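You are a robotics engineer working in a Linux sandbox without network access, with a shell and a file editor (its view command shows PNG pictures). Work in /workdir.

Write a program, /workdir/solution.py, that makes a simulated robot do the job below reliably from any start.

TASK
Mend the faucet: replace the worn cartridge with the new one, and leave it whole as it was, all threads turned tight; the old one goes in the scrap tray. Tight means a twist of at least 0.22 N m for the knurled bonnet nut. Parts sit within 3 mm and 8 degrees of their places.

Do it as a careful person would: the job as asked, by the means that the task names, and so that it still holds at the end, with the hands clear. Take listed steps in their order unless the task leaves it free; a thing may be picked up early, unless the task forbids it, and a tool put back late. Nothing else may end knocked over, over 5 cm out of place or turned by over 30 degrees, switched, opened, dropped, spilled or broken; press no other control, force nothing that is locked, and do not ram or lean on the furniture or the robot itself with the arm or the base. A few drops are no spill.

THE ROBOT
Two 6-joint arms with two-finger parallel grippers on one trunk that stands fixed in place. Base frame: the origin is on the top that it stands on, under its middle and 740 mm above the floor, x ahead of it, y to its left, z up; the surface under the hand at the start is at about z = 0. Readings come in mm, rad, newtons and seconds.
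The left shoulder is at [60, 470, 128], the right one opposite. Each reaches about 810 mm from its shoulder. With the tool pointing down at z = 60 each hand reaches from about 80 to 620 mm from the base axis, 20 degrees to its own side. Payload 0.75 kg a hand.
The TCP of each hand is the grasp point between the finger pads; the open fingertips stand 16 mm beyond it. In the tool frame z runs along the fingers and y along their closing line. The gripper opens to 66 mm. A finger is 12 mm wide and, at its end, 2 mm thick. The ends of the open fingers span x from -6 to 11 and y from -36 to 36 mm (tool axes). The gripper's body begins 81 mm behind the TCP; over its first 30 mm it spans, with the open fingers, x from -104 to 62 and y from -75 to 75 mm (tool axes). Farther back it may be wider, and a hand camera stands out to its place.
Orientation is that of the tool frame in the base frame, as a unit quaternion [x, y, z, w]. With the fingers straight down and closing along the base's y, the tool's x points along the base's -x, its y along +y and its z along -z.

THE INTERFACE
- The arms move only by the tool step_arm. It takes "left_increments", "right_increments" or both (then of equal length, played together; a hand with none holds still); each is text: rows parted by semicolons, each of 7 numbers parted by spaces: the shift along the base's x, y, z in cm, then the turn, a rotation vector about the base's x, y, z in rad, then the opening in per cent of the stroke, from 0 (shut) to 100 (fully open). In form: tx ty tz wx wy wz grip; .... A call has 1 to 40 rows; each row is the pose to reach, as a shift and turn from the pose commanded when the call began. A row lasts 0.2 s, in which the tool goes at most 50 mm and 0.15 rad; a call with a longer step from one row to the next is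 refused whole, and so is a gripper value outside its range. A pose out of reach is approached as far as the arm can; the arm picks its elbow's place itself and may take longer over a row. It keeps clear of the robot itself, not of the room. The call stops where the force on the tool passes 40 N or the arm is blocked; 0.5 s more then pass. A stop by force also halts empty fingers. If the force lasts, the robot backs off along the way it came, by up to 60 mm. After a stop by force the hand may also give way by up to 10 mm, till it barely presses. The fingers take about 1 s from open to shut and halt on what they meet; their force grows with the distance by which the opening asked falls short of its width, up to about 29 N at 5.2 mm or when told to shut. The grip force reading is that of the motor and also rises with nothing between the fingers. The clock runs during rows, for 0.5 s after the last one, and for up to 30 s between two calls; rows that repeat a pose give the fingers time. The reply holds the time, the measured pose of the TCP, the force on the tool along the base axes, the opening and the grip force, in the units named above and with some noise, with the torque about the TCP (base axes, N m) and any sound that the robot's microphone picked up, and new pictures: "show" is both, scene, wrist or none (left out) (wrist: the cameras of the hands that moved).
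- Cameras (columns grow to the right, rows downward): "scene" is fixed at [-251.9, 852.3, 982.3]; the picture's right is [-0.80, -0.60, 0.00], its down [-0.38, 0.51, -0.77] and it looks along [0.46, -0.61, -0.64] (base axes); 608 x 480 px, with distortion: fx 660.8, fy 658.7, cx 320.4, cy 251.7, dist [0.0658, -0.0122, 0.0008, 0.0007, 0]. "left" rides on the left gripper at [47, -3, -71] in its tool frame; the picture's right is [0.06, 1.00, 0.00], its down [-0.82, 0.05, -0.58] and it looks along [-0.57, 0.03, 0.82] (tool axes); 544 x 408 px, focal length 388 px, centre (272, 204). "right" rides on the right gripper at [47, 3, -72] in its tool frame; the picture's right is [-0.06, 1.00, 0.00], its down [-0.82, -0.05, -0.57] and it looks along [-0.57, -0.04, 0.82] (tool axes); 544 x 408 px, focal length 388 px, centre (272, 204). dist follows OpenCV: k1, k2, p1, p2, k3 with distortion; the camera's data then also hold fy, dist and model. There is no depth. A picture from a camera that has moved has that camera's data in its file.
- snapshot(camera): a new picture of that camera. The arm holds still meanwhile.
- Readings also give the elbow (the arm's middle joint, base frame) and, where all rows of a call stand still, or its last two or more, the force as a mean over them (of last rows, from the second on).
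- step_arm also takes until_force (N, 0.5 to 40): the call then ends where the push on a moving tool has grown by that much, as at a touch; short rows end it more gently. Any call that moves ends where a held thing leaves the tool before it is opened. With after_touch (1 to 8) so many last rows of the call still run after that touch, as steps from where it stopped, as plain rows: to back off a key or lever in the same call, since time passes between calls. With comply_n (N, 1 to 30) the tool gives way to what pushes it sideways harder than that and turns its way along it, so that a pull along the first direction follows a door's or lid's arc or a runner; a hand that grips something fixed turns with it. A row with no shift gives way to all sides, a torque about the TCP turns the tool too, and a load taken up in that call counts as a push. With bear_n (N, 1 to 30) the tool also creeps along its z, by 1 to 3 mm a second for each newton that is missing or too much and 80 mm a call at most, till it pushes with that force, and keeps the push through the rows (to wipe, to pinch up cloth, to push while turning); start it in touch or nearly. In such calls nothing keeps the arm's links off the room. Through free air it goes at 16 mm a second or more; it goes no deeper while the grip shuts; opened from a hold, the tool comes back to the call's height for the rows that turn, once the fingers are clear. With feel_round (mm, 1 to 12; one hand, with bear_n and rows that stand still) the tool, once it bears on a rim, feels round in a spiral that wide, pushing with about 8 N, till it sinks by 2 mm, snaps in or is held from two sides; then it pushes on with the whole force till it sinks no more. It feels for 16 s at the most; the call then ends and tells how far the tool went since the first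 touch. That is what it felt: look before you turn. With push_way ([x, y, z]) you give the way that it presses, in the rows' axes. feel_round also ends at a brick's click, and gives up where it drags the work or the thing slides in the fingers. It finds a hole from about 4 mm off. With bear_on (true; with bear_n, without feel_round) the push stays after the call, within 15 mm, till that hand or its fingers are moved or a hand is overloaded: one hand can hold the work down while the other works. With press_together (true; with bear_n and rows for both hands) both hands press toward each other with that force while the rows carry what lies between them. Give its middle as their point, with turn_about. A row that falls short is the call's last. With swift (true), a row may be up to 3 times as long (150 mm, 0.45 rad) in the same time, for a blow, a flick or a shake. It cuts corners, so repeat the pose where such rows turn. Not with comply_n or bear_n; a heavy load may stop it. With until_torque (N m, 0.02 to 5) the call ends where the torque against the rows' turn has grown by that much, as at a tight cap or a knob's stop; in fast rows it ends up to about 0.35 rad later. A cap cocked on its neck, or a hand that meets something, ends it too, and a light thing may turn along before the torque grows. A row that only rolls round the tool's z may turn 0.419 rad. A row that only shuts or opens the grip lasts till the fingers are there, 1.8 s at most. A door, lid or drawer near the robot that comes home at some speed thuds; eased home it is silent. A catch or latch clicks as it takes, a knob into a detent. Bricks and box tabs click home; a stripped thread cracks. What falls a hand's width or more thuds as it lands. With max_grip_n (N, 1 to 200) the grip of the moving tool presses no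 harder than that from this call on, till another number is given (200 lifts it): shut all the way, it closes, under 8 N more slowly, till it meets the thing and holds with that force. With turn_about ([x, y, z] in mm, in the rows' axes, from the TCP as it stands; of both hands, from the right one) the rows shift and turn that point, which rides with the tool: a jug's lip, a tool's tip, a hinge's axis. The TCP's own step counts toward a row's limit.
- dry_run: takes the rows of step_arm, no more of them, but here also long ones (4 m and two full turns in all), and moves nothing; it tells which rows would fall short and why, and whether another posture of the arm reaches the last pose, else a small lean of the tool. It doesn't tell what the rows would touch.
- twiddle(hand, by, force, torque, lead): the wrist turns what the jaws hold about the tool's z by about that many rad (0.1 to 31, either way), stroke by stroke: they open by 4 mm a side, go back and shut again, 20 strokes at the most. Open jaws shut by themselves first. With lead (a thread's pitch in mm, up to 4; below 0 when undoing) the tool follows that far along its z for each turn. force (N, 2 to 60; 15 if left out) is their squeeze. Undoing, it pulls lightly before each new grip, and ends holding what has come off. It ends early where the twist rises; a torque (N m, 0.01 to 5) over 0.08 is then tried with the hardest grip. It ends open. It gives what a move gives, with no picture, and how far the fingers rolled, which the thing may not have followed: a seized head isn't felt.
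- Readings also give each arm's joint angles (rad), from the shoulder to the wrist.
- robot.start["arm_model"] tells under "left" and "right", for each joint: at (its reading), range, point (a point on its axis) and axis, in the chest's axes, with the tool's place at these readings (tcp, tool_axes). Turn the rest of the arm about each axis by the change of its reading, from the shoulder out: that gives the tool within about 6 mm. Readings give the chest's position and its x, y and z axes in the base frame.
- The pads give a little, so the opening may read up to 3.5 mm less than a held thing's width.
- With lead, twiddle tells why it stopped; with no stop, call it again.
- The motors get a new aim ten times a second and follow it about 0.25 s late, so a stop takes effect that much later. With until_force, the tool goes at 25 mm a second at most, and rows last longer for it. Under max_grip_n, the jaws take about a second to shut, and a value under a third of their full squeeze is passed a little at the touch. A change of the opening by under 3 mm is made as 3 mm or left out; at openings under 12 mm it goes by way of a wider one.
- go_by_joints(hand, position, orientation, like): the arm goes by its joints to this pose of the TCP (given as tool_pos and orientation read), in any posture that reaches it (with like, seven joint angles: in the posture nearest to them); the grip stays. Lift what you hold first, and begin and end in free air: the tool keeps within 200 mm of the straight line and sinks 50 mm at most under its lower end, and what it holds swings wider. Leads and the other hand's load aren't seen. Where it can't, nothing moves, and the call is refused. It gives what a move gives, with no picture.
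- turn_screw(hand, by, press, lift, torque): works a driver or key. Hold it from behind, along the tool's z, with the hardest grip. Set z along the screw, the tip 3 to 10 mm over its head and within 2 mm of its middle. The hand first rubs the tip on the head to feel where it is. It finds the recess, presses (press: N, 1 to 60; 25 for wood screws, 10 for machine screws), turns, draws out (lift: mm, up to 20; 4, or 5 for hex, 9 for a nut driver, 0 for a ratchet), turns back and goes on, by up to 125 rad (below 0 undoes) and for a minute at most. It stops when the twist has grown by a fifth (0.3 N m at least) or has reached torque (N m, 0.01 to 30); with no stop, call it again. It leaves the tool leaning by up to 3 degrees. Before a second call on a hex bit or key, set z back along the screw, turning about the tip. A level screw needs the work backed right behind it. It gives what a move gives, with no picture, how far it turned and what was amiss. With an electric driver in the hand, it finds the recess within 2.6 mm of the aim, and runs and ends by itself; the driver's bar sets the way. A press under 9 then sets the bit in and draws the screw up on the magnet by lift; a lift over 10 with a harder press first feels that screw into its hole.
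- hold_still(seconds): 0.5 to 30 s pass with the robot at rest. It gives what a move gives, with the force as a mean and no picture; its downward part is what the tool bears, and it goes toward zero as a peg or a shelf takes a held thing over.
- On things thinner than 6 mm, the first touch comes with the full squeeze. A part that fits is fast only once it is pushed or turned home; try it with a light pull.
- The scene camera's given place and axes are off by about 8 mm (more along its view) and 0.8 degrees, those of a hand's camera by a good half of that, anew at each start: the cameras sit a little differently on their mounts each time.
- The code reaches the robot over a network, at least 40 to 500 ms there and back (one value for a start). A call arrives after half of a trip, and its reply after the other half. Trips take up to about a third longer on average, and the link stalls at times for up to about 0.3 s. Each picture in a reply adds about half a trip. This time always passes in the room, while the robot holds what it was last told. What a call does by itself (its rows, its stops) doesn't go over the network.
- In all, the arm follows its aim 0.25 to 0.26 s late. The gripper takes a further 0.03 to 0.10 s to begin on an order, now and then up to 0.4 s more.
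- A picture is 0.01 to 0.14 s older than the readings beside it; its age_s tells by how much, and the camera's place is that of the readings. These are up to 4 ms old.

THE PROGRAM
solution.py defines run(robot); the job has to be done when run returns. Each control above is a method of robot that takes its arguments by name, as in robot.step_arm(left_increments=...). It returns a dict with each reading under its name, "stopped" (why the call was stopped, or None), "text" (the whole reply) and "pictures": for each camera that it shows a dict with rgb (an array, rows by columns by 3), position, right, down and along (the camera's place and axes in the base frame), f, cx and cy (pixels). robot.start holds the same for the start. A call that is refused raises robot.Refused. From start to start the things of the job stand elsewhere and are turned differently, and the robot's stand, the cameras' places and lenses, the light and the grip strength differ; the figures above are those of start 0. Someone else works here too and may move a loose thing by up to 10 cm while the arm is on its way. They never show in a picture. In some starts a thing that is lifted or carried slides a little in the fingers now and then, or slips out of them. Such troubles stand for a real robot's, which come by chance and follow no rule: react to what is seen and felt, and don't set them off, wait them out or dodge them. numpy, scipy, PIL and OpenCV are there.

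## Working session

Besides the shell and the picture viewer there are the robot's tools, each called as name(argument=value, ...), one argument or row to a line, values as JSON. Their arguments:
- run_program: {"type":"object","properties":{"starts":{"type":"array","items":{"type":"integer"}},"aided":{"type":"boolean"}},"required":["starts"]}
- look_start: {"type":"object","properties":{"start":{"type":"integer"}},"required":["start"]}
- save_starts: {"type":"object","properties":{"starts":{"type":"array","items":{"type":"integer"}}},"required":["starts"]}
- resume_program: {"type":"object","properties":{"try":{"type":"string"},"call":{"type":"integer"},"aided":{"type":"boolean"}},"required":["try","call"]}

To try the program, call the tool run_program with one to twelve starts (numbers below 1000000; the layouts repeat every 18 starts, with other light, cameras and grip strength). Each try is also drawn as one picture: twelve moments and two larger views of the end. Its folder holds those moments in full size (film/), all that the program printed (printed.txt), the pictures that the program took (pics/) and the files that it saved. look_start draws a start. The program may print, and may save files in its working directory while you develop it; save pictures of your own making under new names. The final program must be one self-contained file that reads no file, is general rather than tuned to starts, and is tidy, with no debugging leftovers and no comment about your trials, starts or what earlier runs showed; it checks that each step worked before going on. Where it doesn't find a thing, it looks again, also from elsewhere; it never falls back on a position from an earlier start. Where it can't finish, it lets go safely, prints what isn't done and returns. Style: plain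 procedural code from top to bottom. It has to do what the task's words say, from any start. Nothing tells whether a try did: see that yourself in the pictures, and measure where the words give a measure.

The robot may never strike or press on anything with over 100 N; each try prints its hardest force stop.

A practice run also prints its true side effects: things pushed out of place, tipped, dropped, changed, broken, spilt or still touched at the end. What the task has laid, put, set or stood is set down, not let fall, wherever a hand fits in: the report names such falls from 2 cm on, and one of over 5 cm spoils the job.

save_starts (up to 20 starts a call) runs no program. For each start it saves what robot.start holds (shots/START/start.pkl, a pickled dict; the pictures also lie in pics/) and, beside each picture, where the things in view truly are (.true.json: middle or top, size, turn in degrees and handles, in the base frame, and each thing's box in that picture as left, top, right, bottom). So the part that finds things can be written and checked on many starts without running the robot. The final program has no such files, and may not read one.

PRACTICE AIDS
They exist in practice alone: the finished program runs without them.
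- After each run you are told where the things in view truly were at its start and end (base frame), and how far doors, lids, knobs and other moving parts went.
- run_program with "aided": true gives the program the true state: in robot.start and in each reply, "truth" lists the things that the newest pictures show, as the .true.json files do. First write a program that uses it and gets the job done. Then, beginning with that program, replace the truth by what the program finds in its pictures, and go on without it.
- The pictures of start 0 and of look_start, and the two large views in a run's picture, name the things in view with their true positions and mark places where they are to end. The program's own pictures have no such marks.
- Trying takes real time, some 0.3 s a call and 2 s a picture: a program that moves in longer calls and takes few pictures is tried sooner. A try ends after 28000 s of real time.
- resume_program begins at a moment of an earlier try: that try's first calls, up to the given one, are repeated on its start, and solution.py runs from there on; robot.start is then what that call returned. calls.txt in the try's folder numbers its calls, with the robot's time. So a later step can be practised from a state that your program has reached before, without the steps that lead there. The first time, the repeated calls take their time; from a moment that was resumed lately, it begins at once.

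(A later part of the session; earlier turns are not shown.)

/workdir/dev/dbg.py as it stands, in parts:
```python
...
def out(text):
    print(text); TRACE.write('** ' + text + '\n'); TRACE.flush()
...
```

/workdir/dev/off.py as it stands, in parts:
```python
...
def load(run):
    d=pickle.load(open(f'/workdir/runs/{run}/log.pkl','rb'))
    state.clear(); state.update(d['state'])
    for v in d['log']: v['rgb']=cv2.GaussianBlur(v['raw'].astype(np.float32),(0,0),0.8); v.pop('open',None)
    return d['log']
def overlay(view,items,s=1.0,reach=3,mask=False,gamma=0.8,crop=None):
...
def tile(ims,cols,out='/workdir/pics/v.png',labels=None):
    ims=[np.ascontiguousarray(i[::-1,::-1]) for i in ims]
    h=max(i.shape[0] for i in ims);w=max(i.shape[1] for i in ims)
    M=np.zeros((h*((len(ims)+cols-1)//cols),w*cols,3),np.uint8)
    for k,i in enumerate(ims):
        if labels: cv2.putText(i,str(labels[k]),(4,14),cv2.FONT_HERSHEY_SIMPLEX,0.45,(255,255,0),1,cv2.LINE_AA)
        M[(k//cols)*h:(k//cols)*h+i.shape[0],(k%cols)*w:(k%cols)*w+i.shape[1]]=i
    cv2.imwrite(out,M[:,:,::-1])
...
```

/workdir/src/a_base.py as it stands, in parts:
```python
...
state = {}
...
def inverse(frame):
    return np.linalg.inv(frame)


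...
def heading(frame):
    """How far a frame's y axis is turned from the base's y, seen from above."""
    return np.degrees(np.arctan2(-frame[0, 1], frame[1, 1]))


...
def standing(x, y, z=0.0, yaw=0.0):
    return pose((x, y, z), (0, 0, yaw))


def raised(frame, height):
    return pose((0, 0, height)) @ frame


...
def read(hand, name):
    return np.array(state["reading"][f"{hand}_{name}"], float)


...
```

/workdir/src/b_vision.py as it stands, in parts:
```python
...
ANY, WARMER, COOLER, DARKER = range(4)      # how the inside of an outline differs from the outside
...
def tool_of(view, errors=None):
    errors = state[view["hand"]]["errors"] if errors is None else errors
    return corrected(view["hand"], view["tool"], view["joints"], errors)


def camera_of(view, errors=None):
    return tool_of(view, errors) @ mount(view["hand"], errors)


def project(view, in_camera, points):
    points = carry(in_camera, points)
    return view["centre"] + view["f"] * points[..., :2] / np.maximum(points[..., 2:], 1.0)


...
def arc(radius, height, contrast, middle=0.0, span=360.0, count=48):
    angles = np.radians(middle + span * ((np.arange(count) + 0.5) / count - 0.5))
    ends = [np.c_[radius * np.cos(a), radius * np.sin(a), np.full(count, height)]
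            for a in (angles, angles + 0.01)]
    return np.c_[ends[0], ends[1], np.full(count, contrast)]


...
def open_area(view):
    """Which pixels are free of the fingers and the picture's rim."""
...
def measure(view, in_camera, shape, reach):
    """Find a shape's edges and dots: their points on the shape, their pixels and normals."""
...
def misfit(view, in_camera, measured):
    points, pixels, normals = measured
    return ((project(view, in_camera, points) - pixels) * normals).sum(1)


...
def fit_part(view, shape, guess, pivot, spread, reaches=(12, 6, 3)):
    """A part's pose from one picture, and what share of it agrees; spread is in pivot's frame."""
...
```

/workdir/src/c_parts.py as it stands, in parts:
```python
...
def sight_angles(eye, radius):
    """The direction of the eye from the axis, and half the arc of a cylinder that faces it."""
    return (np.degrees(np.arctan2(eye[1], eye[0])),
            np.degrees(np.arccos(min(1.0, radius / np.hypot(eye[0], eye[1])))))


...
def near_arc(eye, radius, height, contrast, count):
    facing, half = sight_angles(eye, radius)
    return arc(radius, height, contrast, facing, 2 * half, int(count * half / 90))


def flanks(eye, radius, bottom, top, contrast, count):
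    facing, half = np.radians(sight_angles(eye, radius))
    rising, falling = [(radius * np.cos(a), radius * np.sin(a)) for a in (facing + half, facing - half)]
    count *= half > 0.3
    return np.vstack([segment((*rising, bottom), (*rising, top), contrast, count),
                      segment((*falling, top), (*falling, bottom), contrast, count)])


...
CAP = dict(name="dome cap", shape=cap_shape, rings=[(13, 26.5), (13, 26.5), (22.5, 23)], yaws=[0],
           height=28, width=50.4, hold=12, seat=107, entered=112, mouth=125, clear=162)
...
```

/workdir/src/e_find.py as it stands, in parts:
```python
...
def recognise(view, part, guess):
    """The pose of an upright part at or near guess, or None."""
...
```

```bash
cd /workdir; grep -l "slipped out" runs/*/printed.txt; awk '/== call 609/,0' runs/029_start2/trace.txt | cut -c1-235 | sed -n '14,48p' | grep -v "^   look"; ls runs/029_start2; grep -h "check_grip" runs/029_start2/printed.txt runs/029_start3/printed.txt runs/028*/printed.txt | cut -c1-120
```

```text
runs/029_start1/printed.txt
runs/029_start2/printed.txt
**   locate #618 lever [ -15.2 -189.7    0.4] yaw 15.1 moved [-0.5 -0.7  0.4] tilt 0 looks 1
#619 move<travel<hang_over<re r t=985.2 p=[ -16.7 -192.7   67.1] yaw=105.4 z=[ 0.2 -0.8] F=[0.1, -4.4, -0.4] T=[-0.09, -0.02, 0.0] w=66.0 
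#620 move<hang_over<reach_rou r t=986.2 p=[ -17.9 -182.9   55.5] yaw=104.7 z=[-0.1  1. ] F=[-1.3, 0.2, 2.4] T=[-0.08, -0.03, 0.0] w=66.0 
#621 settle<hang_over<reach_r r t=987.1 p=[ -15.7 -186.3   50.7] yaw=104.4 z=[-0.1  0.6] F=[-1.6, 0.8, 2.1] T=[-0.03, 0.03, 0.08] w=66.0 
#622 look<look<reach_round<gr r t=988.2 p=[ -15.5 -187.1   49.7] yaw=104.5 z=[0.  0.2] F=[-0.1, -1.6, 1.2] T=[0.06, 0.0, 0.01] w=66.0 
**   fit_upright #622 lever 0.82 moved [ 0.   0.6 -0.2]
#623 move<come_down<reach_rou r t=989.7 p=[ -15.5 -186.4   20.6] yaw=104.3 z=[0.  0.2] F=[0.2, 0.6, 2.6] T=[-0.04, 0.0, -0.04] w=66.0 
#624 nudge<settle<come_down<r r t=990.6 p=[ -15.  -186.9   19.6] yaw=104.3 z=[0.1 0.1] F=[-0.3, 0.4, 1.7] T=[0.07, 0.06, 0.05] w=66.0 
#625 nudge<settle<come_down<r r t=991.5 p=[ -16.2 -188.7   18.7] yaw=104.9 z=[-0.1 -0.5] F=[-0.3, -0.4, 0.9] T=[-0.01, -0.03, -0.06] w=66.0 
#626 nudge<settle<come_down<r r t=992.5 p=[ -16.  -188.7   18.6] yaw=104.8 z=[-0.1 -0.5] F=[-1.3, 0.8, 1.3] T=[-0.06, -0.05, 0.0] w=66.0 
#627 nudge<settle<come_down<r r t=993.4 p=[ -15.6 -188.4   18.3] yaw=104.8 z=[-0.  -0.4] F=[0.7, -0.9, 2.1] T=[-0.07, 0.03, 0.06] w=66.0 
#628 set_grip<shut_on<grasp<p r t=995.2 p=[ -15.3 -187.7   18. ] yaw=104.8 z=[-0.1 -0.2] F=[-1.3, 1.3, 2.7] T=[0.01, 0.12, 0.0] w=41.4 
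#629 set_grip<shut_on<grasp<p r t=996.3 p=[ -15.3 -187.7   18. ] yaw=104.8 z=[-0.  -0.1] F=[-0.8, 1.6, 2.4] T=[-0.13, 0.08, 0.0] w=41.4 
#630 move<lift<pick_up<put_on r t=998.0 p=[ -13.9 -193.    41.3] yaw=104.9 z=[ 0.3 -1.5] u=[ -13.7 -195.4   23.8] F=[-0.4, -0.2, -4.5] T=[0.07, 0.0, 0.04] w=41.4 
#631 move<travel<put_on<press r t=1000.2 p=[ -15.3 -188.6  204.3] yaw=104.7 z=[ 0.4 -1.3] u=[ -15.  -191.   186.8] F=[0.2, -0.7, -3.0] T=[-0.1, -0.03, -0.07] w=7.7 heard: thud | stopped in row 5 (right hand): the held thing left the to
#632 set_grip<open_hand<clear r t=1002.3 p=[ -15.1 -188.5  204.3] yaw=104.6 z=[ 0.3 -1.2] F=[-0.4, 0.3, 0.8] T=[-0.03, -0.03, -0.02] w=66.0 heard: thud
#633 move<lift<clear_hands<pe r t=1003.6 p=[ -15.1 -188.6  204.3] yaw=104.6 z=[ 0.3 -1.2] F=[-1.2, 1.3, -0.1] T=[-0.1, -0.02, -0.03] w=66.0 
#634 move<travel<look_at<loca r t=1008.8 p=[252.8 -43.2 201.2] yaw=-46.0 z=[ 0.2 -2.3] F=[-3.5, -7.5, -2.4] T=[0.03, -0.03, 0.05] w=66.0 
#635 move<travel<look_at<loca r t=1010.0 p=[277.1 -30.  201. ] yaw=-59.2 z=[ 0.  -2.2] F=[-3.5, -8.1, -3.6] T=[0.03, -0.07, 0.07] w=66.0 
#636 move<travel<look_at<loca r t=1011.1 p=[282.2 -27.4 173.9] yaw=-60.3 z=[-0.4 -0.8] F=[4.1, 9.2, 2.5] T=[-0.07, -0.01, 0.04] w=66.0 
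#637 look<look<look_at<locate r t=1012.3 p=[282.3 -27.5 174. ] yaw=-60.3 z=[-0.3 -0.7] F=[3.5, 9.5, 1.6] T=[-0.06, -0.05, 0.05] w=66.0 
**   locate #637 OPENED [291.8 -54.4   0.7] yaw -150.2 l moved [0.3 0.  0. ] tilt 0 looks 1
#638 move<travel<look_at<loca r t=1013.3 p=[281.3 -28.8 205.8] yaw=-60.6 z=[-0.4 -0.4] F=[-1.9, -4.6, -2.5] T=[0.01, -0.02, 0.07] w=66.0 
#639 move<travel<look_at<loca r t=1018.5 p=[  16.6 -200.5  217. ] yaw=89.9 z=[-1.4 -1.7] F=[-0.2, 4.3, 1.2] T=[0.0, 0.04, -0.07] w=66.0 
#640 move<travel<look_at<loca r t=1019.6 p=[  -7.2 -216.2  216.9] yaw=103.6 z=[-1.2 -2.3] F=[-1.5, 4.5, 1.0] T=[0.07, 0.0, -0.1] w=66.0 
#641 move<travel<look_at<loca r t=1021.4 p=[ -10.7 -219.8   84.7] yaw=105.5 z=[-0.1  0.8] F=[0.6, 0.3, 2.7] T=[-0.1, 0.03, 0.02] w=66.0 
#642 look<look<look_at<locate r t=1022.5 p=[ -10.7 -219.9   84. ] yaw=105.6 z=[-0.   0.6] F=[0.9, -0.7, 2.4] T=[-0.08, 0.0, 0.03] w=66.0 
#643 move<travel<look_at<loca r t=1026.0 p=[  -1.6 -257.5  178.5] yaw=105.3 z=[ 0.3 -1.1] F=[0.8, 0.0, -3.1] T=[0.04, -0.03, 0.08] w=66.0 
#644 look<look<look_at<locate r t=1027.1 p=[  -1.6 -257.4  178.8] yaw=105.3 z=[ 0.3 -1.1] F=[1.0, 0.5, -3.3] T=[0.08, -0.07, 0.03] w=66.0 
#645 move<travel<look_at<loca r t=1029.7 p=[  -1.8 -257.3  204.6] yaw=105.1 z=[ 0.4 -0.8] F=[1.4, 0.5, -2.0] T=[0.05, 0.08, 0.02] w=66.0 
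#646 move<travel<look_at<loca r t=1031.0 p=[  18.3 -338.   211.9] yaw=104.9 z=[-0.3  1. ] F=[0.8, 1.8, 2.4] T=[0.05, 0.01, 0.11] w=66.0 
calls.txt
film
film.png
log.pkl
pics
printed.txt
solution.py
trace.txt
  check_grip #75 0.87 [ -0.7  -0.4 -20.2] yaw -90.0 lean [-0.4  0.8]
  check_grip #125 0.79 [ -2.   -0.1 -17.9] yaw 151.4 lean [ 0.5 -1.1]
  check_grip #186 0.99 [  0.7  -0.6 -19.9] yaw 156.7 lean [-0.9  2.3]
  check_grip #261 0.86 [  1.3  -0.2 -54.8] yaw 150.0 lean [-2.6  0.1]
  check_grip #329 0.81 [ -0.1   0.4 -55.8] yaw -80.1 lean [ 2.6 -0.5]
  check_grip #398 1.01 [ -0.3  -0.2 -20.1] yaw 150.5 lean [ 1.  -0.2]
  check_grip #484 0.84 [ -3.8  -0.  -14. ] yaw 150.8 lean [1.4 0.6]
  check_grip #531 0.54 [ -4.6   0.1 -10.1] yaw 150.8 lean [1.4 1.9]
  check_grip #573 0.82 [ -5.5   0.  -18.3] yaw 159.5 lean [2.4 0.8]
  check_grip #65 0.82 [ -1.4   0.3 -19.8] yaw -89.8 lean [-0.3 -0.2]
  check_grip #112 0.89 [ -1.4   0.2 -18.3] yaw -79.7 lean [0.8 1.1]
  check_grip #172 0.99 [  2.3   0.2 -22.8] yaw -97.7 lean [ 4.2 -0.5]
  check_grip #250 0.90 [  3.5  -0.3 -54.4] yaw 166.9 lean [-3.9 -0. ]
  check_grip #330 0.79 [ -3.4   0.3 -53.6] yaw -82.9 lean [0.7 0. ]
  check_grip #395 0.99 [ -0.7   0.2 -17. ] yaw -82.3 lean [1.8 0.2]
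  check_grip #475 0.82 [ -4.3   0.2 -24.1] yaw -86.2 lean [ 1.3 -0.6]
  check_grip #531 0.96 [ -0.9   0.  -19.7] yaw -91.1 lean [0.5 0.7]
  check_grip #270 0.85 [  3.   -0.7 -57.6] yaw -120.7 lean [-5.2  0.4]
  check_grip #321 0.80 [ -1.6   0.5 -50.8] yaw -1.2 lean [-0.4 -0.4]
  check_grip #386 0.97 [  0.7   0.2 -18.1] yaw 5.5 lean [ 0.8 -0.1]
  check_grip #495 0.75 [ -1.8  -0.  -18.4] yaw 1.5 lean [-2.2  0.7]
  check_grip #565 0.83 [ -2.1   0.4 -18.4] yaw -91.5 lean [ 0.4 -1. ]
```

```bash
cd /workdir; grep -h "locate #" runs/02[6-9]*/printed.txt | grep -v -E "WHOLE|OPENED|EMPTY" | awk '{print}' | cut -c1-130; python3 - <<'E'
import json,glob
f=sorted(glob.glob('shots/2/**/*scene*.true.json',recursive=True))
print(f)
d=json.load(open(f[0]))
for t in (d if isinstance(d,list) else d.get('things',d)): print(json.dumps(t)[:330])
E
```

```text
  locate #270 new cartridge [328.5 313.1   6.1] yaw 12.4 moved [1.1 0.3 0.9] tilt 0 looks 1
  locate #274 new cartridge [327.9 315.2   5.3] yaw 121.0 moved [-0.6  2.  -0.8] tilt 0 looks 1
  locate #279 new cartridge [326.6 313.8   5.8] yaw 119.1 moved [-1.3 -1.3  0.5] tilt 14 looks 1
  locate #288 new cartridge [328.  360.6   3.4] yaw 129.2 moved [1.1 0.  0.9] tilt 0 looks 1
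  locate #292 new cartridge [326.3 361.9   3.5] yaw 129.9 moved [-1.7  1.4  0.1] tilt 0 looks 1
  locate #297 new cartridge [326.  359.8   3.9] yaw -138.7 l moved [-0.3 -2.1  0.4] tilt 0 looks 1
  locate #299 new cartridge [326.1 360.3   4.2] yaw -139.0 l moved [0.1 0.5 0.3] tilt 0 looks 1
  locate #363 bonnet nut [102.7 274.2   1.8] yaw -73.9 moved [-0.  -0.   1.8] tilt 0 looks 1
  locate #444 dome cap [ 80.1 177.7  -2.7] yaw -83.0 moved [-0.  -2.1 -2.7] tilt 0 looks 1
  locate #295 new cartridge [328.2 360.8   3.8] yaw 135.8 moved [1.2 0.6 1.2] tilt 0 looks 1
  locate #299 new cartridge [326.6 361.7   3.7] yaw 132.3 moved [-1.6  0.9 -0.2] tilt 0 looks 1
  locate #304 new cartridge [326.3 359.9   4.1] yaw -138.9 l moved [-0.3 -1.7  0.4] tilt 0 looks 1
  locate #306 new cartridge [326.3 359.9   4.3] yaw -138.6 l moved [ 0.1 -0.1  0.2] tilt 0 looks 1
  locate #374 bonnet nut [102.5 274.1   1.9] yaw -73.8 moved [-0.3 -0.1  1.9] tilt 0 looks 1
  locate #457 dome cap [ 80.2 177.9  -2.8] yaw -83.0 moved [ 0.  -2.  -2.8] tilt 0 looks 1
  locate #475 dome cap [150.5 214.5  -2.9] yaw -83.0 moved [70.3 36.6 -0.1] tilt 0 looks 2
  locate #477 dome cap [151.1 214.9  -2.5] yaw -83.0 moved [0.6 0.4 0.5] tilt 0 looks 1
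  locate #550 lever [-10.6 193.5  -0.2] yaw 166.3 moved [-0.3  0.1 -0.2] tilt 0 looks 1
  locate #263 new cartridge [362.8 274.6   4.2] yaw 170.9 moved [0.4 0.4 2.1] tilt 0 looks 1
  locate #267 new cartridge [362.4 275.9   3.9] yaw -7.2 moved [-0.4  1.3 -0.3] tilt 0 looks 1
  locate #285 new cartridge [362.5 274.4   4.5] yaw -2.2 moved [ 0.1 -1.5  0.6] tilt 0 looks 1
  locate #289 new cartridge [362.5 275.8   4.2] yaw -2.2 moved [-0.   1.4 -0.3] tilt 0 looks 1
  locate #307 new cartridge [362.9 274.4   4.5] yaw -1.5 moved [ 0.4 -1.4  0.3] tilt 0 looks 1
  locate #311 new cartridge [362.4 276.    4.4] yaw -1.6 moved [-0.4  1.6 -0.1] tilt 0 looks 1
  locate #329 new cartridge [362.9 274.4   4.3] yaw -1.6 moved [ 0.5 -1.6 -0.1] tilt 0 looks 1
  locate #333 new cartridge [362.4 276.    4.3] yaw -2.1 moved [-0.5  1.6 -0. ] tilt 0 looks 1
  locate #350 new cartridge [362.6 274.6   4.2] yaw -1.0 moved [ 0.2 -1.5 -0.1] tilt 0 looks 1
  locate #354 new cartridge [362.2 275.9   4.4] yaw -1.3 moved [-0.3  1.4  0.2] tilt 0 looks 1
  locate #373 new cartridge [362.7 274.4   4.3] yaw 3.4 moved [ 0.4 -1.5 -0.1] tilt 0 looks 1
  locate #377 new cartridge [362.3 276.    4.5] yaw 3.4 moved [-0.4  1.6  0.2] tilt 0 looks 1
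  locate #399 new cartridge [363.7 274.3   4.3] yaw 7.6 moved [ 1.4 -1.7 -0.2] tilt 0 looks 1
  locate #403 new cartridge [363.2 276.4   4.1] yaw 7.5 moved [-0.5  2.  -0.2] tilt 0 looks 1
  locate #464 bonnet nut [100.3 264.4   2.7] yaw -166.8 l moved [-0.1 -0.1  2.7] tilt 0 looks 1
  locate #482 bonnet nut [ 97.6 275.8   2.7] yaw -128.8 l moved [-1.5  5.6  2.7] tilt 0 looks 1
  locate #577 dome cap [ 75.5 160.3  -3.6] yaw -135.9 l moved [-0.  -4.1 -3.6] tilt 0 looks 1
  locate #690 dome cap [ 73.3 166.   -3.6] yaw -141.3 l moved [-1.5 -2.8 -3.6] tilt 0 looks 1
  locate #749 lever [-14.4 191.5   1.3] yaw 165.2 moved [-0.2  1.4  1.3] tilt 0 looks 1
  locate #287 new cartridge [313.1 326.3   6.1] yaw -19.1 moved [ 0.1 -1.  -0.1] tilt 0 looks 1
  locate #291 new cartridge [312.8 327.9   5.5] yaw -19.9 moved [-0.3  1.6 -0.6] tilt 16 looks 1
  locate #311 new cartridge [312.1 328.1   5.9] yaw -17.6 moved [-0.7  0.2  0.4] tilt 0 looks 1
  locate #315 new cartridge [311.8 329.7   5.7] yaw -17.7 moved [-0.4  1.6 -0.2] tilt 16 looks 1
  locate #386 bonnet nut [ 100.2 -280.3    3. ] yaw -126.4 l moved [-0.9 -0.3  3. ] tilt 0 looks 1
  locate #472 dome cap [  74.1 -161.3   -3.4] yaw -123.0 l moved [-0.5  2.6 -3.4] tilt 0 looks 1
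  locate #550 dome cap [  74.1 -164.    -3.6] yaw -121.4 l moved [-1.7  6.1 -3.6] tilt 0 looks 1
  locate #618 lever [ -15.2 -189.7    0.4] yaw 15.1 moved [-0.5 -0.7  0.4] tilt 0 looks 1
  locate #283 new cartridge [332.3 379.3   5.4] yaw 125.7 moved [ 1.6 -0.1  1.8] tilt 0 looks 1
  locate #287 new cartridge [330.6 381.1   5.8] yaw 125.6 moved [-1.8  1.8  0.4] tilt 0 looks 1
  locate #292 new cartridge [330.3 379.    6.4] yaw 126.7 moved [-0.2 -2.1  0.7] tilt 0 looks 1
  locate #308 new cartridge [332.6 380.4   5.6] yaw 128.5 moved [ 2.3  1.3 -0.8] tilt 0 looks 1
  locate #312 new cartridge [330.9 381.2   5.9] yaw 130.4 moved [-1.7  0.9  0.3] tilt 0 looks 1
  locate #317 new cartridge [330.7 379.6   6.5] yaw 131.2 moved [-0.1 -1.7  0.7] tilt 0 looks 1
  locate #379 bonnet nut [ 84.6 229.7   0.6] yaw -176.9 l moved [-0.6 -0.1  0.6] tilt 0 looks 1
  locate #462 dome cap [  4.  182.7  -2.2] yaw -173.8 l moved [-1.3 -1.7 -2.2] tilt 0 looks 1
  locate #518 lever [-14.8 274.4  -0.5] yaw 129.5 moved [-0.5 -0.1 -0.5] tilt 0 looks 1
['shots/2/pics/000_scene.true.json']
{"name": "faucet", "centre": [281.0, -31.0, 59.0], "size": [180.0, 171.0, 117.0], "yaw": -150.0, "tilt": 0, "foot_top_z": [0.0, 117.0], "box": [319, 265, 409, 347]}
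{"name": "new cartridge", "centre": [325.0, 333.0, 37.0], "size": [35.0, 38.0, 66.0], "yaw": -20.0, "tilt": 0, "foot_top_z": [4.0, 70.0], "box": [254, 202, 269, 229]}
{"name": "chrome dome cap", "centre": [299.0, -61.0, 121.0], "size": [51.0, 51.0, 28.0], "yaw": -150.0, "tilt": 0, "foot_top_z": [107.0, 135.0], "box": [366, 264, 393, 286]}
{"name": "chrome lever handle", "centre": [280.0, -28.0, 150.0], "size": [44.0, 120.0, 26.0], "yaw": -150.0, "tilt": 0, "foot_top_z": [137.0, 163.0], "box": [330, 246, 392, 273]}
{"name": "scrap tray", "top": [303.0, -269.0, 4.0], "size": [154.0, 124.0], "yaw": -82.0}
{"name": "white parts tray", "centre": [339.0, 285.0, 8.0], "size": [150.0, 120.0, 16.0], "yaw": -89.0, "tilt": 0, "foot_top_z": [0.0, 16.0], "box": [242, 205, 318, 256]}
{"name": "scrap tray", "centre": [303.0, -269.0, 15.0], "size": [160.0, 130.0, 30.0], "yaw": -82.0, "tilt": 0, "foot_top_z": [0.0, 30.0], "box": [409, 321, 516, 405]}
{"name": "faucet leaflet", "centre": [561.0, 293.0, 133.0], "size": [420.0, 193.0, 265.0], "yaw": -91.0, "tilt": 0, "foot_top_z": [0.0, 265.0], "box": [260, 73, 410, 246]}
```

```bash
cd /workdir; grep -B12 -A14 "slipped out" runs/029_start1/trace.txt | grep -v "^   look"| cut -c1-250; grep -n -B3 -A3 "slipped" runs/029_start1/printed.txt | cut -c1-200; grep -c "" runs/029_start2/calls.txt; grep -E "held thing" runs/*/trace.txt | cut -c1-330; ls runs
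```

```text
77-  locate #464 bonnet nut [100.3 264.4   2.7] yaw -166.8 l moved [-0.1 -0.1  2.7] tilt 0 looks 1
78-  fit_upright #469 bonnet nut 0.96 moved [ 0.1 -0.2 -0. ]
79-#473 move<lift<pick_up<put_on<start_nut<s stopped in row 5 (left hand): the held thing left the tool; the commanded pose is now the measured one
80:Setback: the bonnet nut slipped out of the left hand.
81-  locate #478 OPENED [328.4  40.6   1.4] yaw -107.6 l moved [-0.3  0.4  1.4] tilt 0 looks 1
82-  locate #482 bonnet nut [ 97.6 275.8   2.7] yaw -128.8 l moved [-1.5  5.6  2.7] tilt 0 looks 1
83-  fit_upright #486 bonnet nut 0.98 moved [ 0.2 -0.3 -0.1]
808
runs/026_start4/trace.txt:#230 set_grip<shut_on<grasp<t r t=438.6 p=[307.3  86.4 141. ] yaw=65.9 z=[ 8.6 19.7] F=[-1.3, 0.2, 0.2] T=[0.0, 0.01, 0.0] w=21.4 stopped in row 3 (right hand): the held thing left the tool; the commanded pose is now the measured one
runs/029_start1/trace.txt:#473 move<lift<pick_up<put_on l t=691.3 p=[ 99.6 269.9  46.2] yaw=-78.6 z=[-0.4  1.3] u=[ 99.  270.2  26.6] F=[0.1, 0.5, -0.7] T=[-0.04, -0.06, 0.05] w=0.0 stopped in row 5 (left hand): the held thing left the tool; the commanded pose is now the measured one
runs/029_start2/trace.txt:#631 move<travel<put_on<press r t=1000.2 p=[ -15.3 -188.6  204.3] yaw=104.7 z=[ 0.4 -1.3] u=[ -15.  -191.   186.8] F=[0.2, -0.7, -3.0] T=[-0.1, -0.03, -0.07] w=7.7 heard: thud | stopped in row 5 (right hand): the held thing left the tool; the commanded pose is now the measured one
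002_start1
003_start0
004_start4
005_start4
006_start4
007_start10
007_start12
007_start13
008_start0
008_start4
009_start4
010_start4
011_start4
012_start4
013_start4
014_start4
015_start4
016_start4
017_start4
018_start4
019_start4
020_start4
021_start4
022_start4
023_start4
024_start4
025_start4
026_start0
026_start4
027_start4
028_start4
029_start1
029_start2
029_start3
```

```bash
cd /workdir; cat dev/off.py dev/t11.py; ls dev; cat dev/t29.py
```

```text
# offline access to the program's functions and logs
import glob, pickle, sys
exec(''.join(open(f).read() for f in sorted(glob.glob('/workdir/src/*.py'))))
np.set_printoptions(precision=2, suppress=True, linewidth=170)
def fmt(T): return f"{T[:3,3].round(1)} yaw {heading(T):.1f} lean {np.degrees(T[:2,2]).round(1)}"
def load(run):
    d=pickle.load(open(f'/workdir/runs/{run}/log.pkl','rb'))
    state.clear(); state.update(d['state'])
    for v in d['log']: v['rgb']=cv2.GaussianBlur(v['raw'].astype(np.float32),(0,0),0.8); v.pop('open',None)
    return d['log']
def overlay(view,items,s=1.0,reach=3,mask=False,gamma=0.8,crop=None):
    im=(255*(view['raw']/255.)**gamma).astype(np.uint8)
    if mask: im[open_area(view)==0]//=2
    im=cv2.resize(im,None,fx=s,fy=s,interpolation=cv2.INTER_CUBIC)
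    def pt(p,col,r=1): 
        if np.abs(p).max()<5000: cv2.circle(im,tuple(int(x*16) for x in (p+.5)*s-.5),int(r*16),col,-1,cv2.LINE_AA,4)
    for shape,T in items:
        o,d=shape(inverse(T)[:3,3])
        for p in project(view,T,o[:,:3]): pt(p,(255,0,255),0.8)
        for p,_,_ in d: pt(project(view,T,p),(255,255,0),1.5)
        if reach:
            m=measure(view,T,shape,reach)
            for p,e in zip(m[1],misfit(view,T,m)): pt(p,(0,255,0) if abs(e)<1.2 else (255,128,0),0.8)
    if crop: im=im[int(crop[1]*s):int(crop[3]*s),int(crop[0]*s):int(crop[2]*s)]
    return im
def tile(ims,cols,out='/workdir/pics/v.png',labels=None):
    ims=[np.ascontiguousarray(i[::-1,::-1]) for i in ims]
    h=max(i.shape[0] for i in ims);w=max(i.shape[1] for i in ims)
    M=np.zeros((h*((len(ims)+cols-1)//cols),w*cols,3),np.uint8)
    for k,i in enumerate(ims):
        if labels: cv2.putText(i,str(labels[k]),(4,14),cv2.FONT_HERSHEY_SIMPLEX,0.45,(255,255,0),1,cv2.LINE_AA)
        M[(k//cols)*h:(k//cols)*h+i.shape[0],(k%cols)*w:(k%cols)*w+i.shape[1]]=i
    cv2.imwrite(out,M[:,:,::-1])
def plot(panels,cols,w=300,h=240,out='/workdir/pics/v.png'):
    cols_=[(0,0,0),(220,0,0),(0,120,0),(0,0,220),(200,120,0),(150,0,150)]
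    M=np.full((h*((len(panels)+cols-1)//cols),w*cols,3),255,np.uint8)
    for k,p in enumerate(panels):
        title,curves=p[0],[np.c_[np.arange(len(c)),c] if np.ndim(c)==1 else np.array(c) for c in p[1:]]
        a=np.vstack(curves);lo,hi=a.min(0),a.max(0)+1e-9
        o=np.array([(k%cols)*w,(k//cols)*h])
        f=lambda c:(o+[8,h-10]+(c-lo)/(hi-lo)*[w-16,-(h-34)]).astype(np.int32)
        if lo[1]<0<hi[1]: cv2.polylines(M,[f(np.array([[lo[0],0],[hi[0],0]]))],False,(190,190,190))
        for c,col in zip(curves,cols_):
            cv2.polylines(M,[f(c)],False,col,1,cv2.LINE_AA)
            for q in f(c): cv2.circle(M,tuple(int(x) for x in q),2,col,-1)
        cv2.putText(M,f'{title} y {lo[1]:.2f}..{hi[1]:.2f} x {lo[0]:.0f}..{hi[0]:.0f}',tuple(int(x) for x in o+[4,14]),cv2.FONT_HERSHEY_SIMPLEX,0.4,(0,0,0),1,cv2.LINE_AA)
        cv2.rectangle(M,tuple(int(x) for x in o),tuple(int(x) for x in o+[w,h]),(120,120,120))
    cv2.imwrite(out,M[:,:,::-1])
exec(open('/workdir/dev/off.py').read())
L=load(sys.argv[1]); idx=[int(a) for a in sys.argv[3:]] or range(len(L))
print(len(L))
tile([overlay(L[i],[],float(sys.argv[2])) for i in idx],int(1700/(544*float(sys.argv[2]))),labels=list(idx))
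base.py
cal.pkl
dbg.py
dims.py
e1.py
e10.py
e11.py
e12.py
e13.py
e14.py
e15.py
e16.py
e17.py
e18.py
e19.py
e2.py
e3.py
e4.py
e5.py
e6.py
e7.py
e8.py
e9.py
full.py
mont.py
off.py
r1.py
t1.py
t10.py
t11.py
t12.py
t13.py
t14.py
t15.py
t16.py
t17.py
t18.py
t19.py
t2.py
t20.py
t21.py
t22.py
t23.py
t24.py
t25.py
t26.py
t27.py
t28.py
t29.py
t3.py
t4.py
t5.py
t6.py
t7.py
t8.py
t9.py
vt.py
exec(open('/workdir/dev/off.py').read())
import time
NAMED = {p['name']:p for p in PARTS}
KEY={'lever':'lever','dome cap':'dome','bonnet nut':'bonnet','worn cartridge':'worn','new cartridge':'new cart'}
ims=[];lab=[]
for run in sys.argv[1:]:
    L=load(run)
    for i,v in enumerate(L):
        if not v['who'].startswith('check_grip'): continue
        h=v['hand']; part=NAMED[v['holding']]
        tilt=np.degrees(np.arccos(-v['grip'][2,2]))
        state[h].update(holding=part,grip=v['grip'],tilt=tilt)
        look=lambda hand:v; check_hold=lambda hand:None
        t0=time.time(); s=check_grip(h); P=tool_of(v)@state[h]['grip']
        t=[x for x in v['truth'] or [] if KEY[part['name']] in x['name']]
        print(run,i,part['name'],f'{s:.2f} {time.time()-t0:.1f}s prior',fmt(tool_of(v)@v['grip']),'fit',fmt(P),f'slant {slant(P):.1f}',[(x['centre'],x['yaw'],x['tilt'],x['foot_top_z']) for x in t])
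```

```bash
cd /workdir; cat > dev/t30.py <<'E'
exec(open('/workdir/dev/off.py').read())
ims=[];lab=[];DATA=[]
for run in ['029_start1','029_start2','029_start3','028_start4']:
    L=load(run)
    for i,v in enumerate(L):
        t=[x for x in v['truth'] or [] if 'dome' in x['name']]
        if not t or t[0]['foot_top_z'][0]>1 or v['holding']: continue
        cam=camera_of(v)
        if cam[2,3]>200: continue
        c=np.array(t[0]['centre'],float); c[2]=0
        if np.linalg.norm(tool_of(v)[:2,3]-c[:2])>45: continue
        state['places']={}
        g=standing(*tool_of(v)[:2,3],0)
        f=recognise(v,CAP,g)
        if f is None: continue
        f2,s=fit_part(v,cap_shape,f,raised(f,22),(4,4,30,.4,.4,4))
        print(run,i,v['who'][:20],f[:3,3],f2[:3,3],round(s,2),cam[:3,3])
        T=inverse(cam)@f2
        p=project(v,T,(0,0,18)); r=v['f']*34/np.linalg.norm(T[:3,3])
        im=overlay(v,[(cap_shape,T)],3,crop=(max(p[0]-r,0),max(p[1]-r,0),p[0]+r,p[1]+r))
        ims.append(cv2.resize(im,(520,520))); lab.append(f'{run[-1]}:{i}')
tile(ims[:6],3,labels=lab)
E
python3 dev/t30.py
```

```text
029_start1 72 look_at<locate<pick_ [ 75.47 160.36  -3.55] [ 75.51 160.21  -4.04] 0.78 [ 69.34 240.17 158.88]
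029_start1 73 reach_round<grasp<pi [ 75.43 161.88  -1.61] [ 75.39 161.9   -1.82] 0.83 [ 74.19 204.56 120.24]
029_start1 77 look_at<locate<pick_ [ 73.33 166.02  -3.63] [ 73.35 165.89  -4.07] 0.79 [ 69.93 244.85 159.22]
029_start1 78 reach_round<grasp<pi [ 73.59 167.43  -2.05] [ 73.57 167.48  -2.09] 0.82 [ 72.21 209.36 122.18]
029_start2 50 look_at<locate<pick_ [  74.08 -161.17   -3.64] [  74.04 -160.97   -4.14] 0.78 [  67.83 -232.98  149.68]
029_start2 51 reach_round<grasp<pi [  74.76 -163.2     0.17] [  74.42 -162.19   -1.97] 0.87 [  70.52 -199.02  111.25]
029_start2 55 look_at<locate<pick_ [  74.11 -163.98   -3.73] [  74.06 -163.52   -4.7 ] 0.76 [  67.23 -240.23  147.63]
029_start2 56 reach_round<grasp<pi [  73.91 -165.25   -1.97] [  73.88 -165.38   -2.12] 0.82 [  71.56 -202.13  110.91]
029_start3 49 look_at<locate<pick_ [  4.04 183.6   -0.67] [  3.8  180.63  -6.22] 0.74 [ 14.33 259.47 153.02]
029_start3 50 reach_round<grasp<pi [  4.33 184.19   2.26] [  4.41 184.75   2.19] 0.64 [  8.86 226.96 117.74]
028_start4 18 look_at<locate<pick_ [ 80.4  176.65  -3.84] [ 80.45 176.27  -4.65] 0.8 [ 69.43 253.42 159.38]
028_start4 22 look_at<locate<pick_ [150.7  213.34  -3.55] [150.77 213.07  -4.09] 0.75 [141.58 290.57 153.44]
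028_start4 23 look_at<locate<pick_ [151.47 214.37  -2.26] [151.69 213.58  -3.72] 0.68 [122.63 283.17 149.37]
028_start4 24 reach_round<grasp<pi [151.52 215.42  -1.57] [151.51 215.44  -1.5 ] 0.8 [132.33 254.57 119.73]
```

View /workdir/pics/v.png

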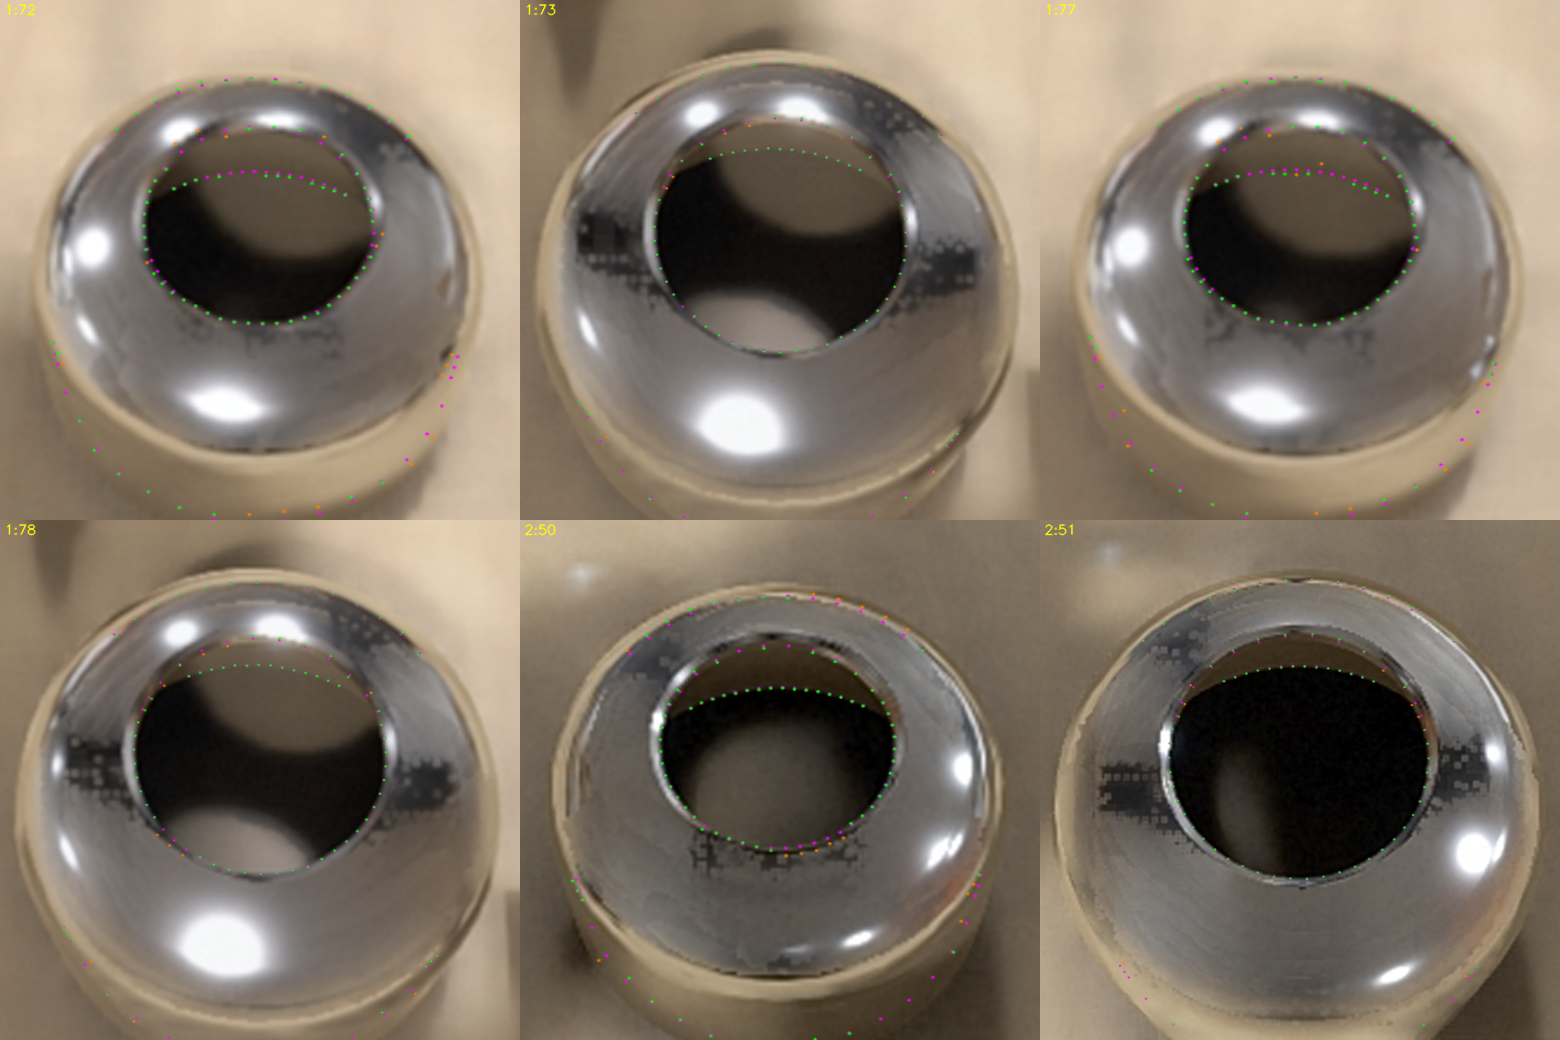

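```bash
cd /workdir; cat > dev/t31.py <<'E'
exec(open('/workdir/dev/off.py').read())
def shape_with(q,keep=(0,1,2,3,4,5)):
    def shape(eye):
        facing = sight_angles(eye, 0)[0]
        inside = arc(q[3], 0, ANY, facing + 180, 80, 20)
        passing = inside[:, :2] + (eye[:2] - inside[:, :2]) * 26 / eye[2]
        P=[arc(q[0], q[1], ANY, facing, 230, 34), arc(q[0], q[2], ANY, facing + 180, 130, 10),
           inside[np.linalg.norm(passing, axis=1) < 11.5], arc(q[4], 23.2, ANY, facing + 180, 110, 14),
           near_arc(eye, q[5], 0, ANY, 20), flanks(eye, q[5], 1, 13, ANY, 3)]
        return np.vstack([P[k] for k in keep]), []
    return shape
Q=np.array([13.1,26.7,26.3,23.7,22.6,25.6])
sets={'029_start1':[(72,73),(77,78)],'029_start2':[(50,51),(55,56)],'029_start3':[(49,50)],'028_start4':[(22,23,24)]}
V=[]
for run,ss in sets.items():
    L=load(run); state['places']={}
    for s in ss:
        f=recognise(L[s[0]],CAP,standing(*tool_of(L[s[-1]])[:2,3],0))
        for i in s:
            v=L[i]; open_area(v); g,_=fit_part(v,cap_shape,f,raised(f,22),(4,4,30,.4,.4,4))
            cam=camera_of(v); T=inverse(cam)@g
            # rays of the edges, piece by piece
            V.append((run,s[0],v,cam,g,[measure(v,T,shape_with(Q,(k,)),3) for k in range(6)]))
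keys=sorted({(a,b) for a,b,*_ in V})
def res(x,show=False):
    q=x[:6]; out=[]
    for run,s,v,cam,g,M in V:
        k=keys.index((run,s)); P=standing(*x[6+3*k:9+3*k],heading(g)); T=inverse(cam)@P
        row=[]
        for j,(pts,px,nr) in enumerate(M):
            r=[q[0],q[0],q[3],q[4],q[5],q[5]][j]; z=[q[1],q[2],0,23.2,0,None][j]
            p=pts.copy(); p[:,:2]*=r/np.linalg.norm(p[:,:2],axis=1)[:,None]
            if z is not None: p[:,2]=z
            e=misfit(v,T,(p,px,nr)); out.append(e); row.append(f'{np.median(e) if len(e) else 0:5.1f}/{np.median(np.abs(e-np.median(e))) if len(e) else 0:3.1f}({len(e):2d})')
        if show: print(run,s,' '.join(row))
    return np.r_[np.concatenate(out),(x[8::3]-1)*3,(q-Q)*.3]
x0=np.r_[Q,np.concatenate([[g[:3,3] for a,b,v,c,g,M in V if (a,b)==k][0] for k in keys])]
x=least_squares(res,x0,loss='cauchy',f_scale=.7).x
print(x[:6]); print(x[6:].reshape(-1,3)); res(x,True)
E
python3 dev/t31.py
```

```text
[12.58 27.04 27.19 23.29 22.18 24.53]
[[ 150.57  216.92    2.03]
 [  75.34  163.32    1.12]
 [  73.43  168.95    1.03]
 [  74.2  -163.41    0.62]
 [  73.82 -166.6     0.56]
 [   4.22  183.44   -1.38]]
029_start1 72   0.0/0.3(34)  -0.1/1.3(10)   0.3/0.3(11)   0.0/0.4(14)   0.8/0.8(13)   1.4/0.5( 6)
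029_start1 72   0.1/0.3(33)  -0.1/0.4(10)  -0.3/0.1(14)   0.0/0.4(14)  -1.7/0.4( 8)  -0.3/0.3( 6)
029_start1 77  -0.0/0.4(34)  -0.1/0.8(10)   0.5/0.3(12)   0.2/0.3(14)   0.7/1.1(12)   0.5/0.5( 6)
029_start1 77   0.0/0.4(34)   0.3/1.1(10)  -0.4/0.1(14)   0.1/0.3(14)  -1.7/0.9( 8)  -0.4/0.4( 6)
029_start2 50  -0.9/0.7(34)   2.4/0.4( 8)   0.5/0.1(16)   0.1/0.4(14)  -0.1/0.4(11)  -0.2/1.9( 6)
029_start2 50   0.2/0.3(34)  -0.4/0.1(10)  -0.2/0.1(14)  -0.1/0.4(14)  -0.5/0.3( 2)   0.1/0.8( 4)
029_start2 55  -0.3/0.3(34)   1.7/0.4( 9)   0.1/0.1(18)  -0.2/0.6(14)   1.1/0.6(11)   0.3/1.0( 6)
029_start2 55   0.0/0.2(34)  -0.3/0.1(10)  -0.0/0.1(14)   0.0/0.5(14)  -0.6/0.2( 3)   0.1/0.5( 5)
029_start3 49  -0.1/0.3(33)   0.0/0.5( 7)   0.7/0.1(16)  -0.2/0.7(14)   0.2/0.4(14)   0.5/1.2( 6)
029_start3 49   0.3/0.2(34)  -0.3/0.5( 9)   0.5/0.1(16)  -0.6/0.3(14)  -0.6/0.4(11)  -0.4/0.5( 6)
028_start4 22   0.3/0.6(34)   1.0/0.9(10)  -0.2/0.2(15)   0.2/0.6(14)   1.8/1.5(13)   2.6/0.7( 5)
028_start4 22  -0.3/0.4(34)   0.8/1.1(10)  -0.0/0.2(14)   0.5/1.0(14)   0.7/1.0(12)   0.1/0.4( 4)
028_start4 22  -0.1/0.6(34)   0.7/0.8( 9)  -0.4/0.2(16)   0.3/0.9(14)   0.8/2.0(11)   0.6/1.0( 5)
```

```bash
cd /workdir; cat >> dev/t31.py <<'E'
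for it in range(3):
    q=x[:6].copy()
    if it==0: q[5]=25.3
    V=[(run,s,v,cam,g,[measure(v,inverse(cam)@standing(*x[6+3*keys.index((run,s)):9+3*keys.index((run,s))],heading(g)),shape_with(q,(k,)),4) for k in range(6)]) for run,s,v,cam,g,M in V]
    x=least_squares(res,np.r_[q,x[6:]],loss='cauchy',f_scale=.7).x
    print(x[:6])
print(x[6:].reshape(-1,3)); res(x,True)
ims=[]
for run,s,v,cam,g,M in V[:1]+V[1:2]+V[4:6]+V[8:10]:
    T=inverse(cam)@standing(*x[6+3*keys.index((run,s)):9+3*keys.index((run,s))],heading(g))
    p=project(v,T,(0,0,12)); r=v['f']*36/np.linalg.norm(T[:3,3])
    q=x[:6].copy(); q[5]=25.5
    ims.append(cv2.resize(overlay(v,[(shape_with(q),T)],3,reach=0,crop=(max(p[0]-r,0),max(p[1]-r,0),p[0]+r,p[1]+r)),(480,480)))
tile(ims,3)
E
python3 dev/t31.py | tail -22
```

```text
[12.63 28.03 28.32 23.86 22.91 25.74]
[12.58 28.37 28.73 24.02 23.05 25.89]
[12.57 28.22 28.57 23.92 22.93 26.  ]
[[ 150.52  216.91    1.03]
 [  75.41  163.56    0.33]
 [  73.49  169.08    0.04]
 [  74.22 -163.36   -0.71]
 [  73.82 -166.6    -0.64]
 [   4.24  183.59   -2.28]]
029_start1 72   0.0/0.5(34)  -0.0/1.4(10)   0.2/0.2(13)   0.2/0.4(14)  -0.4/0.4(14)  -0.1/0.1( 4)
029_start1 72   0.2/0.2(34)   0.1/0.8(10)  -0.2/0.1(12)   0.0/0.4(14)  -0.2/0.4( 9)  -0.5/0.3( 6)
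029_start1 77  -0.1/0.4(34)  -0.1/1.1(10)   0.3/0.2(12)   0.1/0.4(14)  -0.5/0.8(13)   0.5/0.6( 6)
029_start1 77   0.1/0.3(34)   0.2/1.7( 9)  -0.4/0.1(12)   0.3/0.5(14)  -0.4/0.3(10)   2.3/1.8( 6)
029_start2 50  -0.9/0.7(34)  -0.8/1.1(10)   0.3/0.2(16)  -0.1/0.2(14)  -0.2/1.0(15)   1.1/0.8( 6)
029_start2 50   0.1/0.2(34)  -0.2/0.1(10)  -0.2/0.1(12)   0.1/0.5(14)   0.4/0.2( 2)   0.2/0.4( 6)
029_start2 55  -0.4/0.2(34)  -2.1/0.5(10)  -0.1/0.1(16)  -0.4/0.3(14)  -0.2/0.6(15)  -0.2/0.1( 6)
029_start2 55  -0.0/0.2(34)  -0.0/0.2(10)  -0.0/0.0(12)   0.3/0.6(14)   1.4/0.4( 2)   0.5/0.1( 6)
029_start3 49  -0.1/0.3(34)   0.1/0.6(10)   0.5/0.1(16)  -0.4/0.6(14)   0.4/0.2(14)   0.4/0.4( 6)
029_start3 49   0.4/0.2(34)   0.0/0.6(10)   0.5/0.1(14)  -0.5/0.4(14)  -0.7/0.4(11)  -0.6/0.2( 6)
028_start4 22  -0.0/0.4(34)  -0.9/0.9(10)  -0.1/0.2(15)   0.5/0.7(14)   0.5/0.4(14)   0.3/0.3( 6)
028_start4 22  -0.3/0.4(34)   1.1/1.7(10)  -0.1/0.2(15)   0.4/0.8(14)   0.2/0.5(14)   0.9/0.4( 6)
028_start4 22  -0.3/0.8(34)   0.6/1.0(10)  -0.1/0.1(14)   0.2/1.2(14)   0.7/0.5(11)   0.6/1.2( 6)
```

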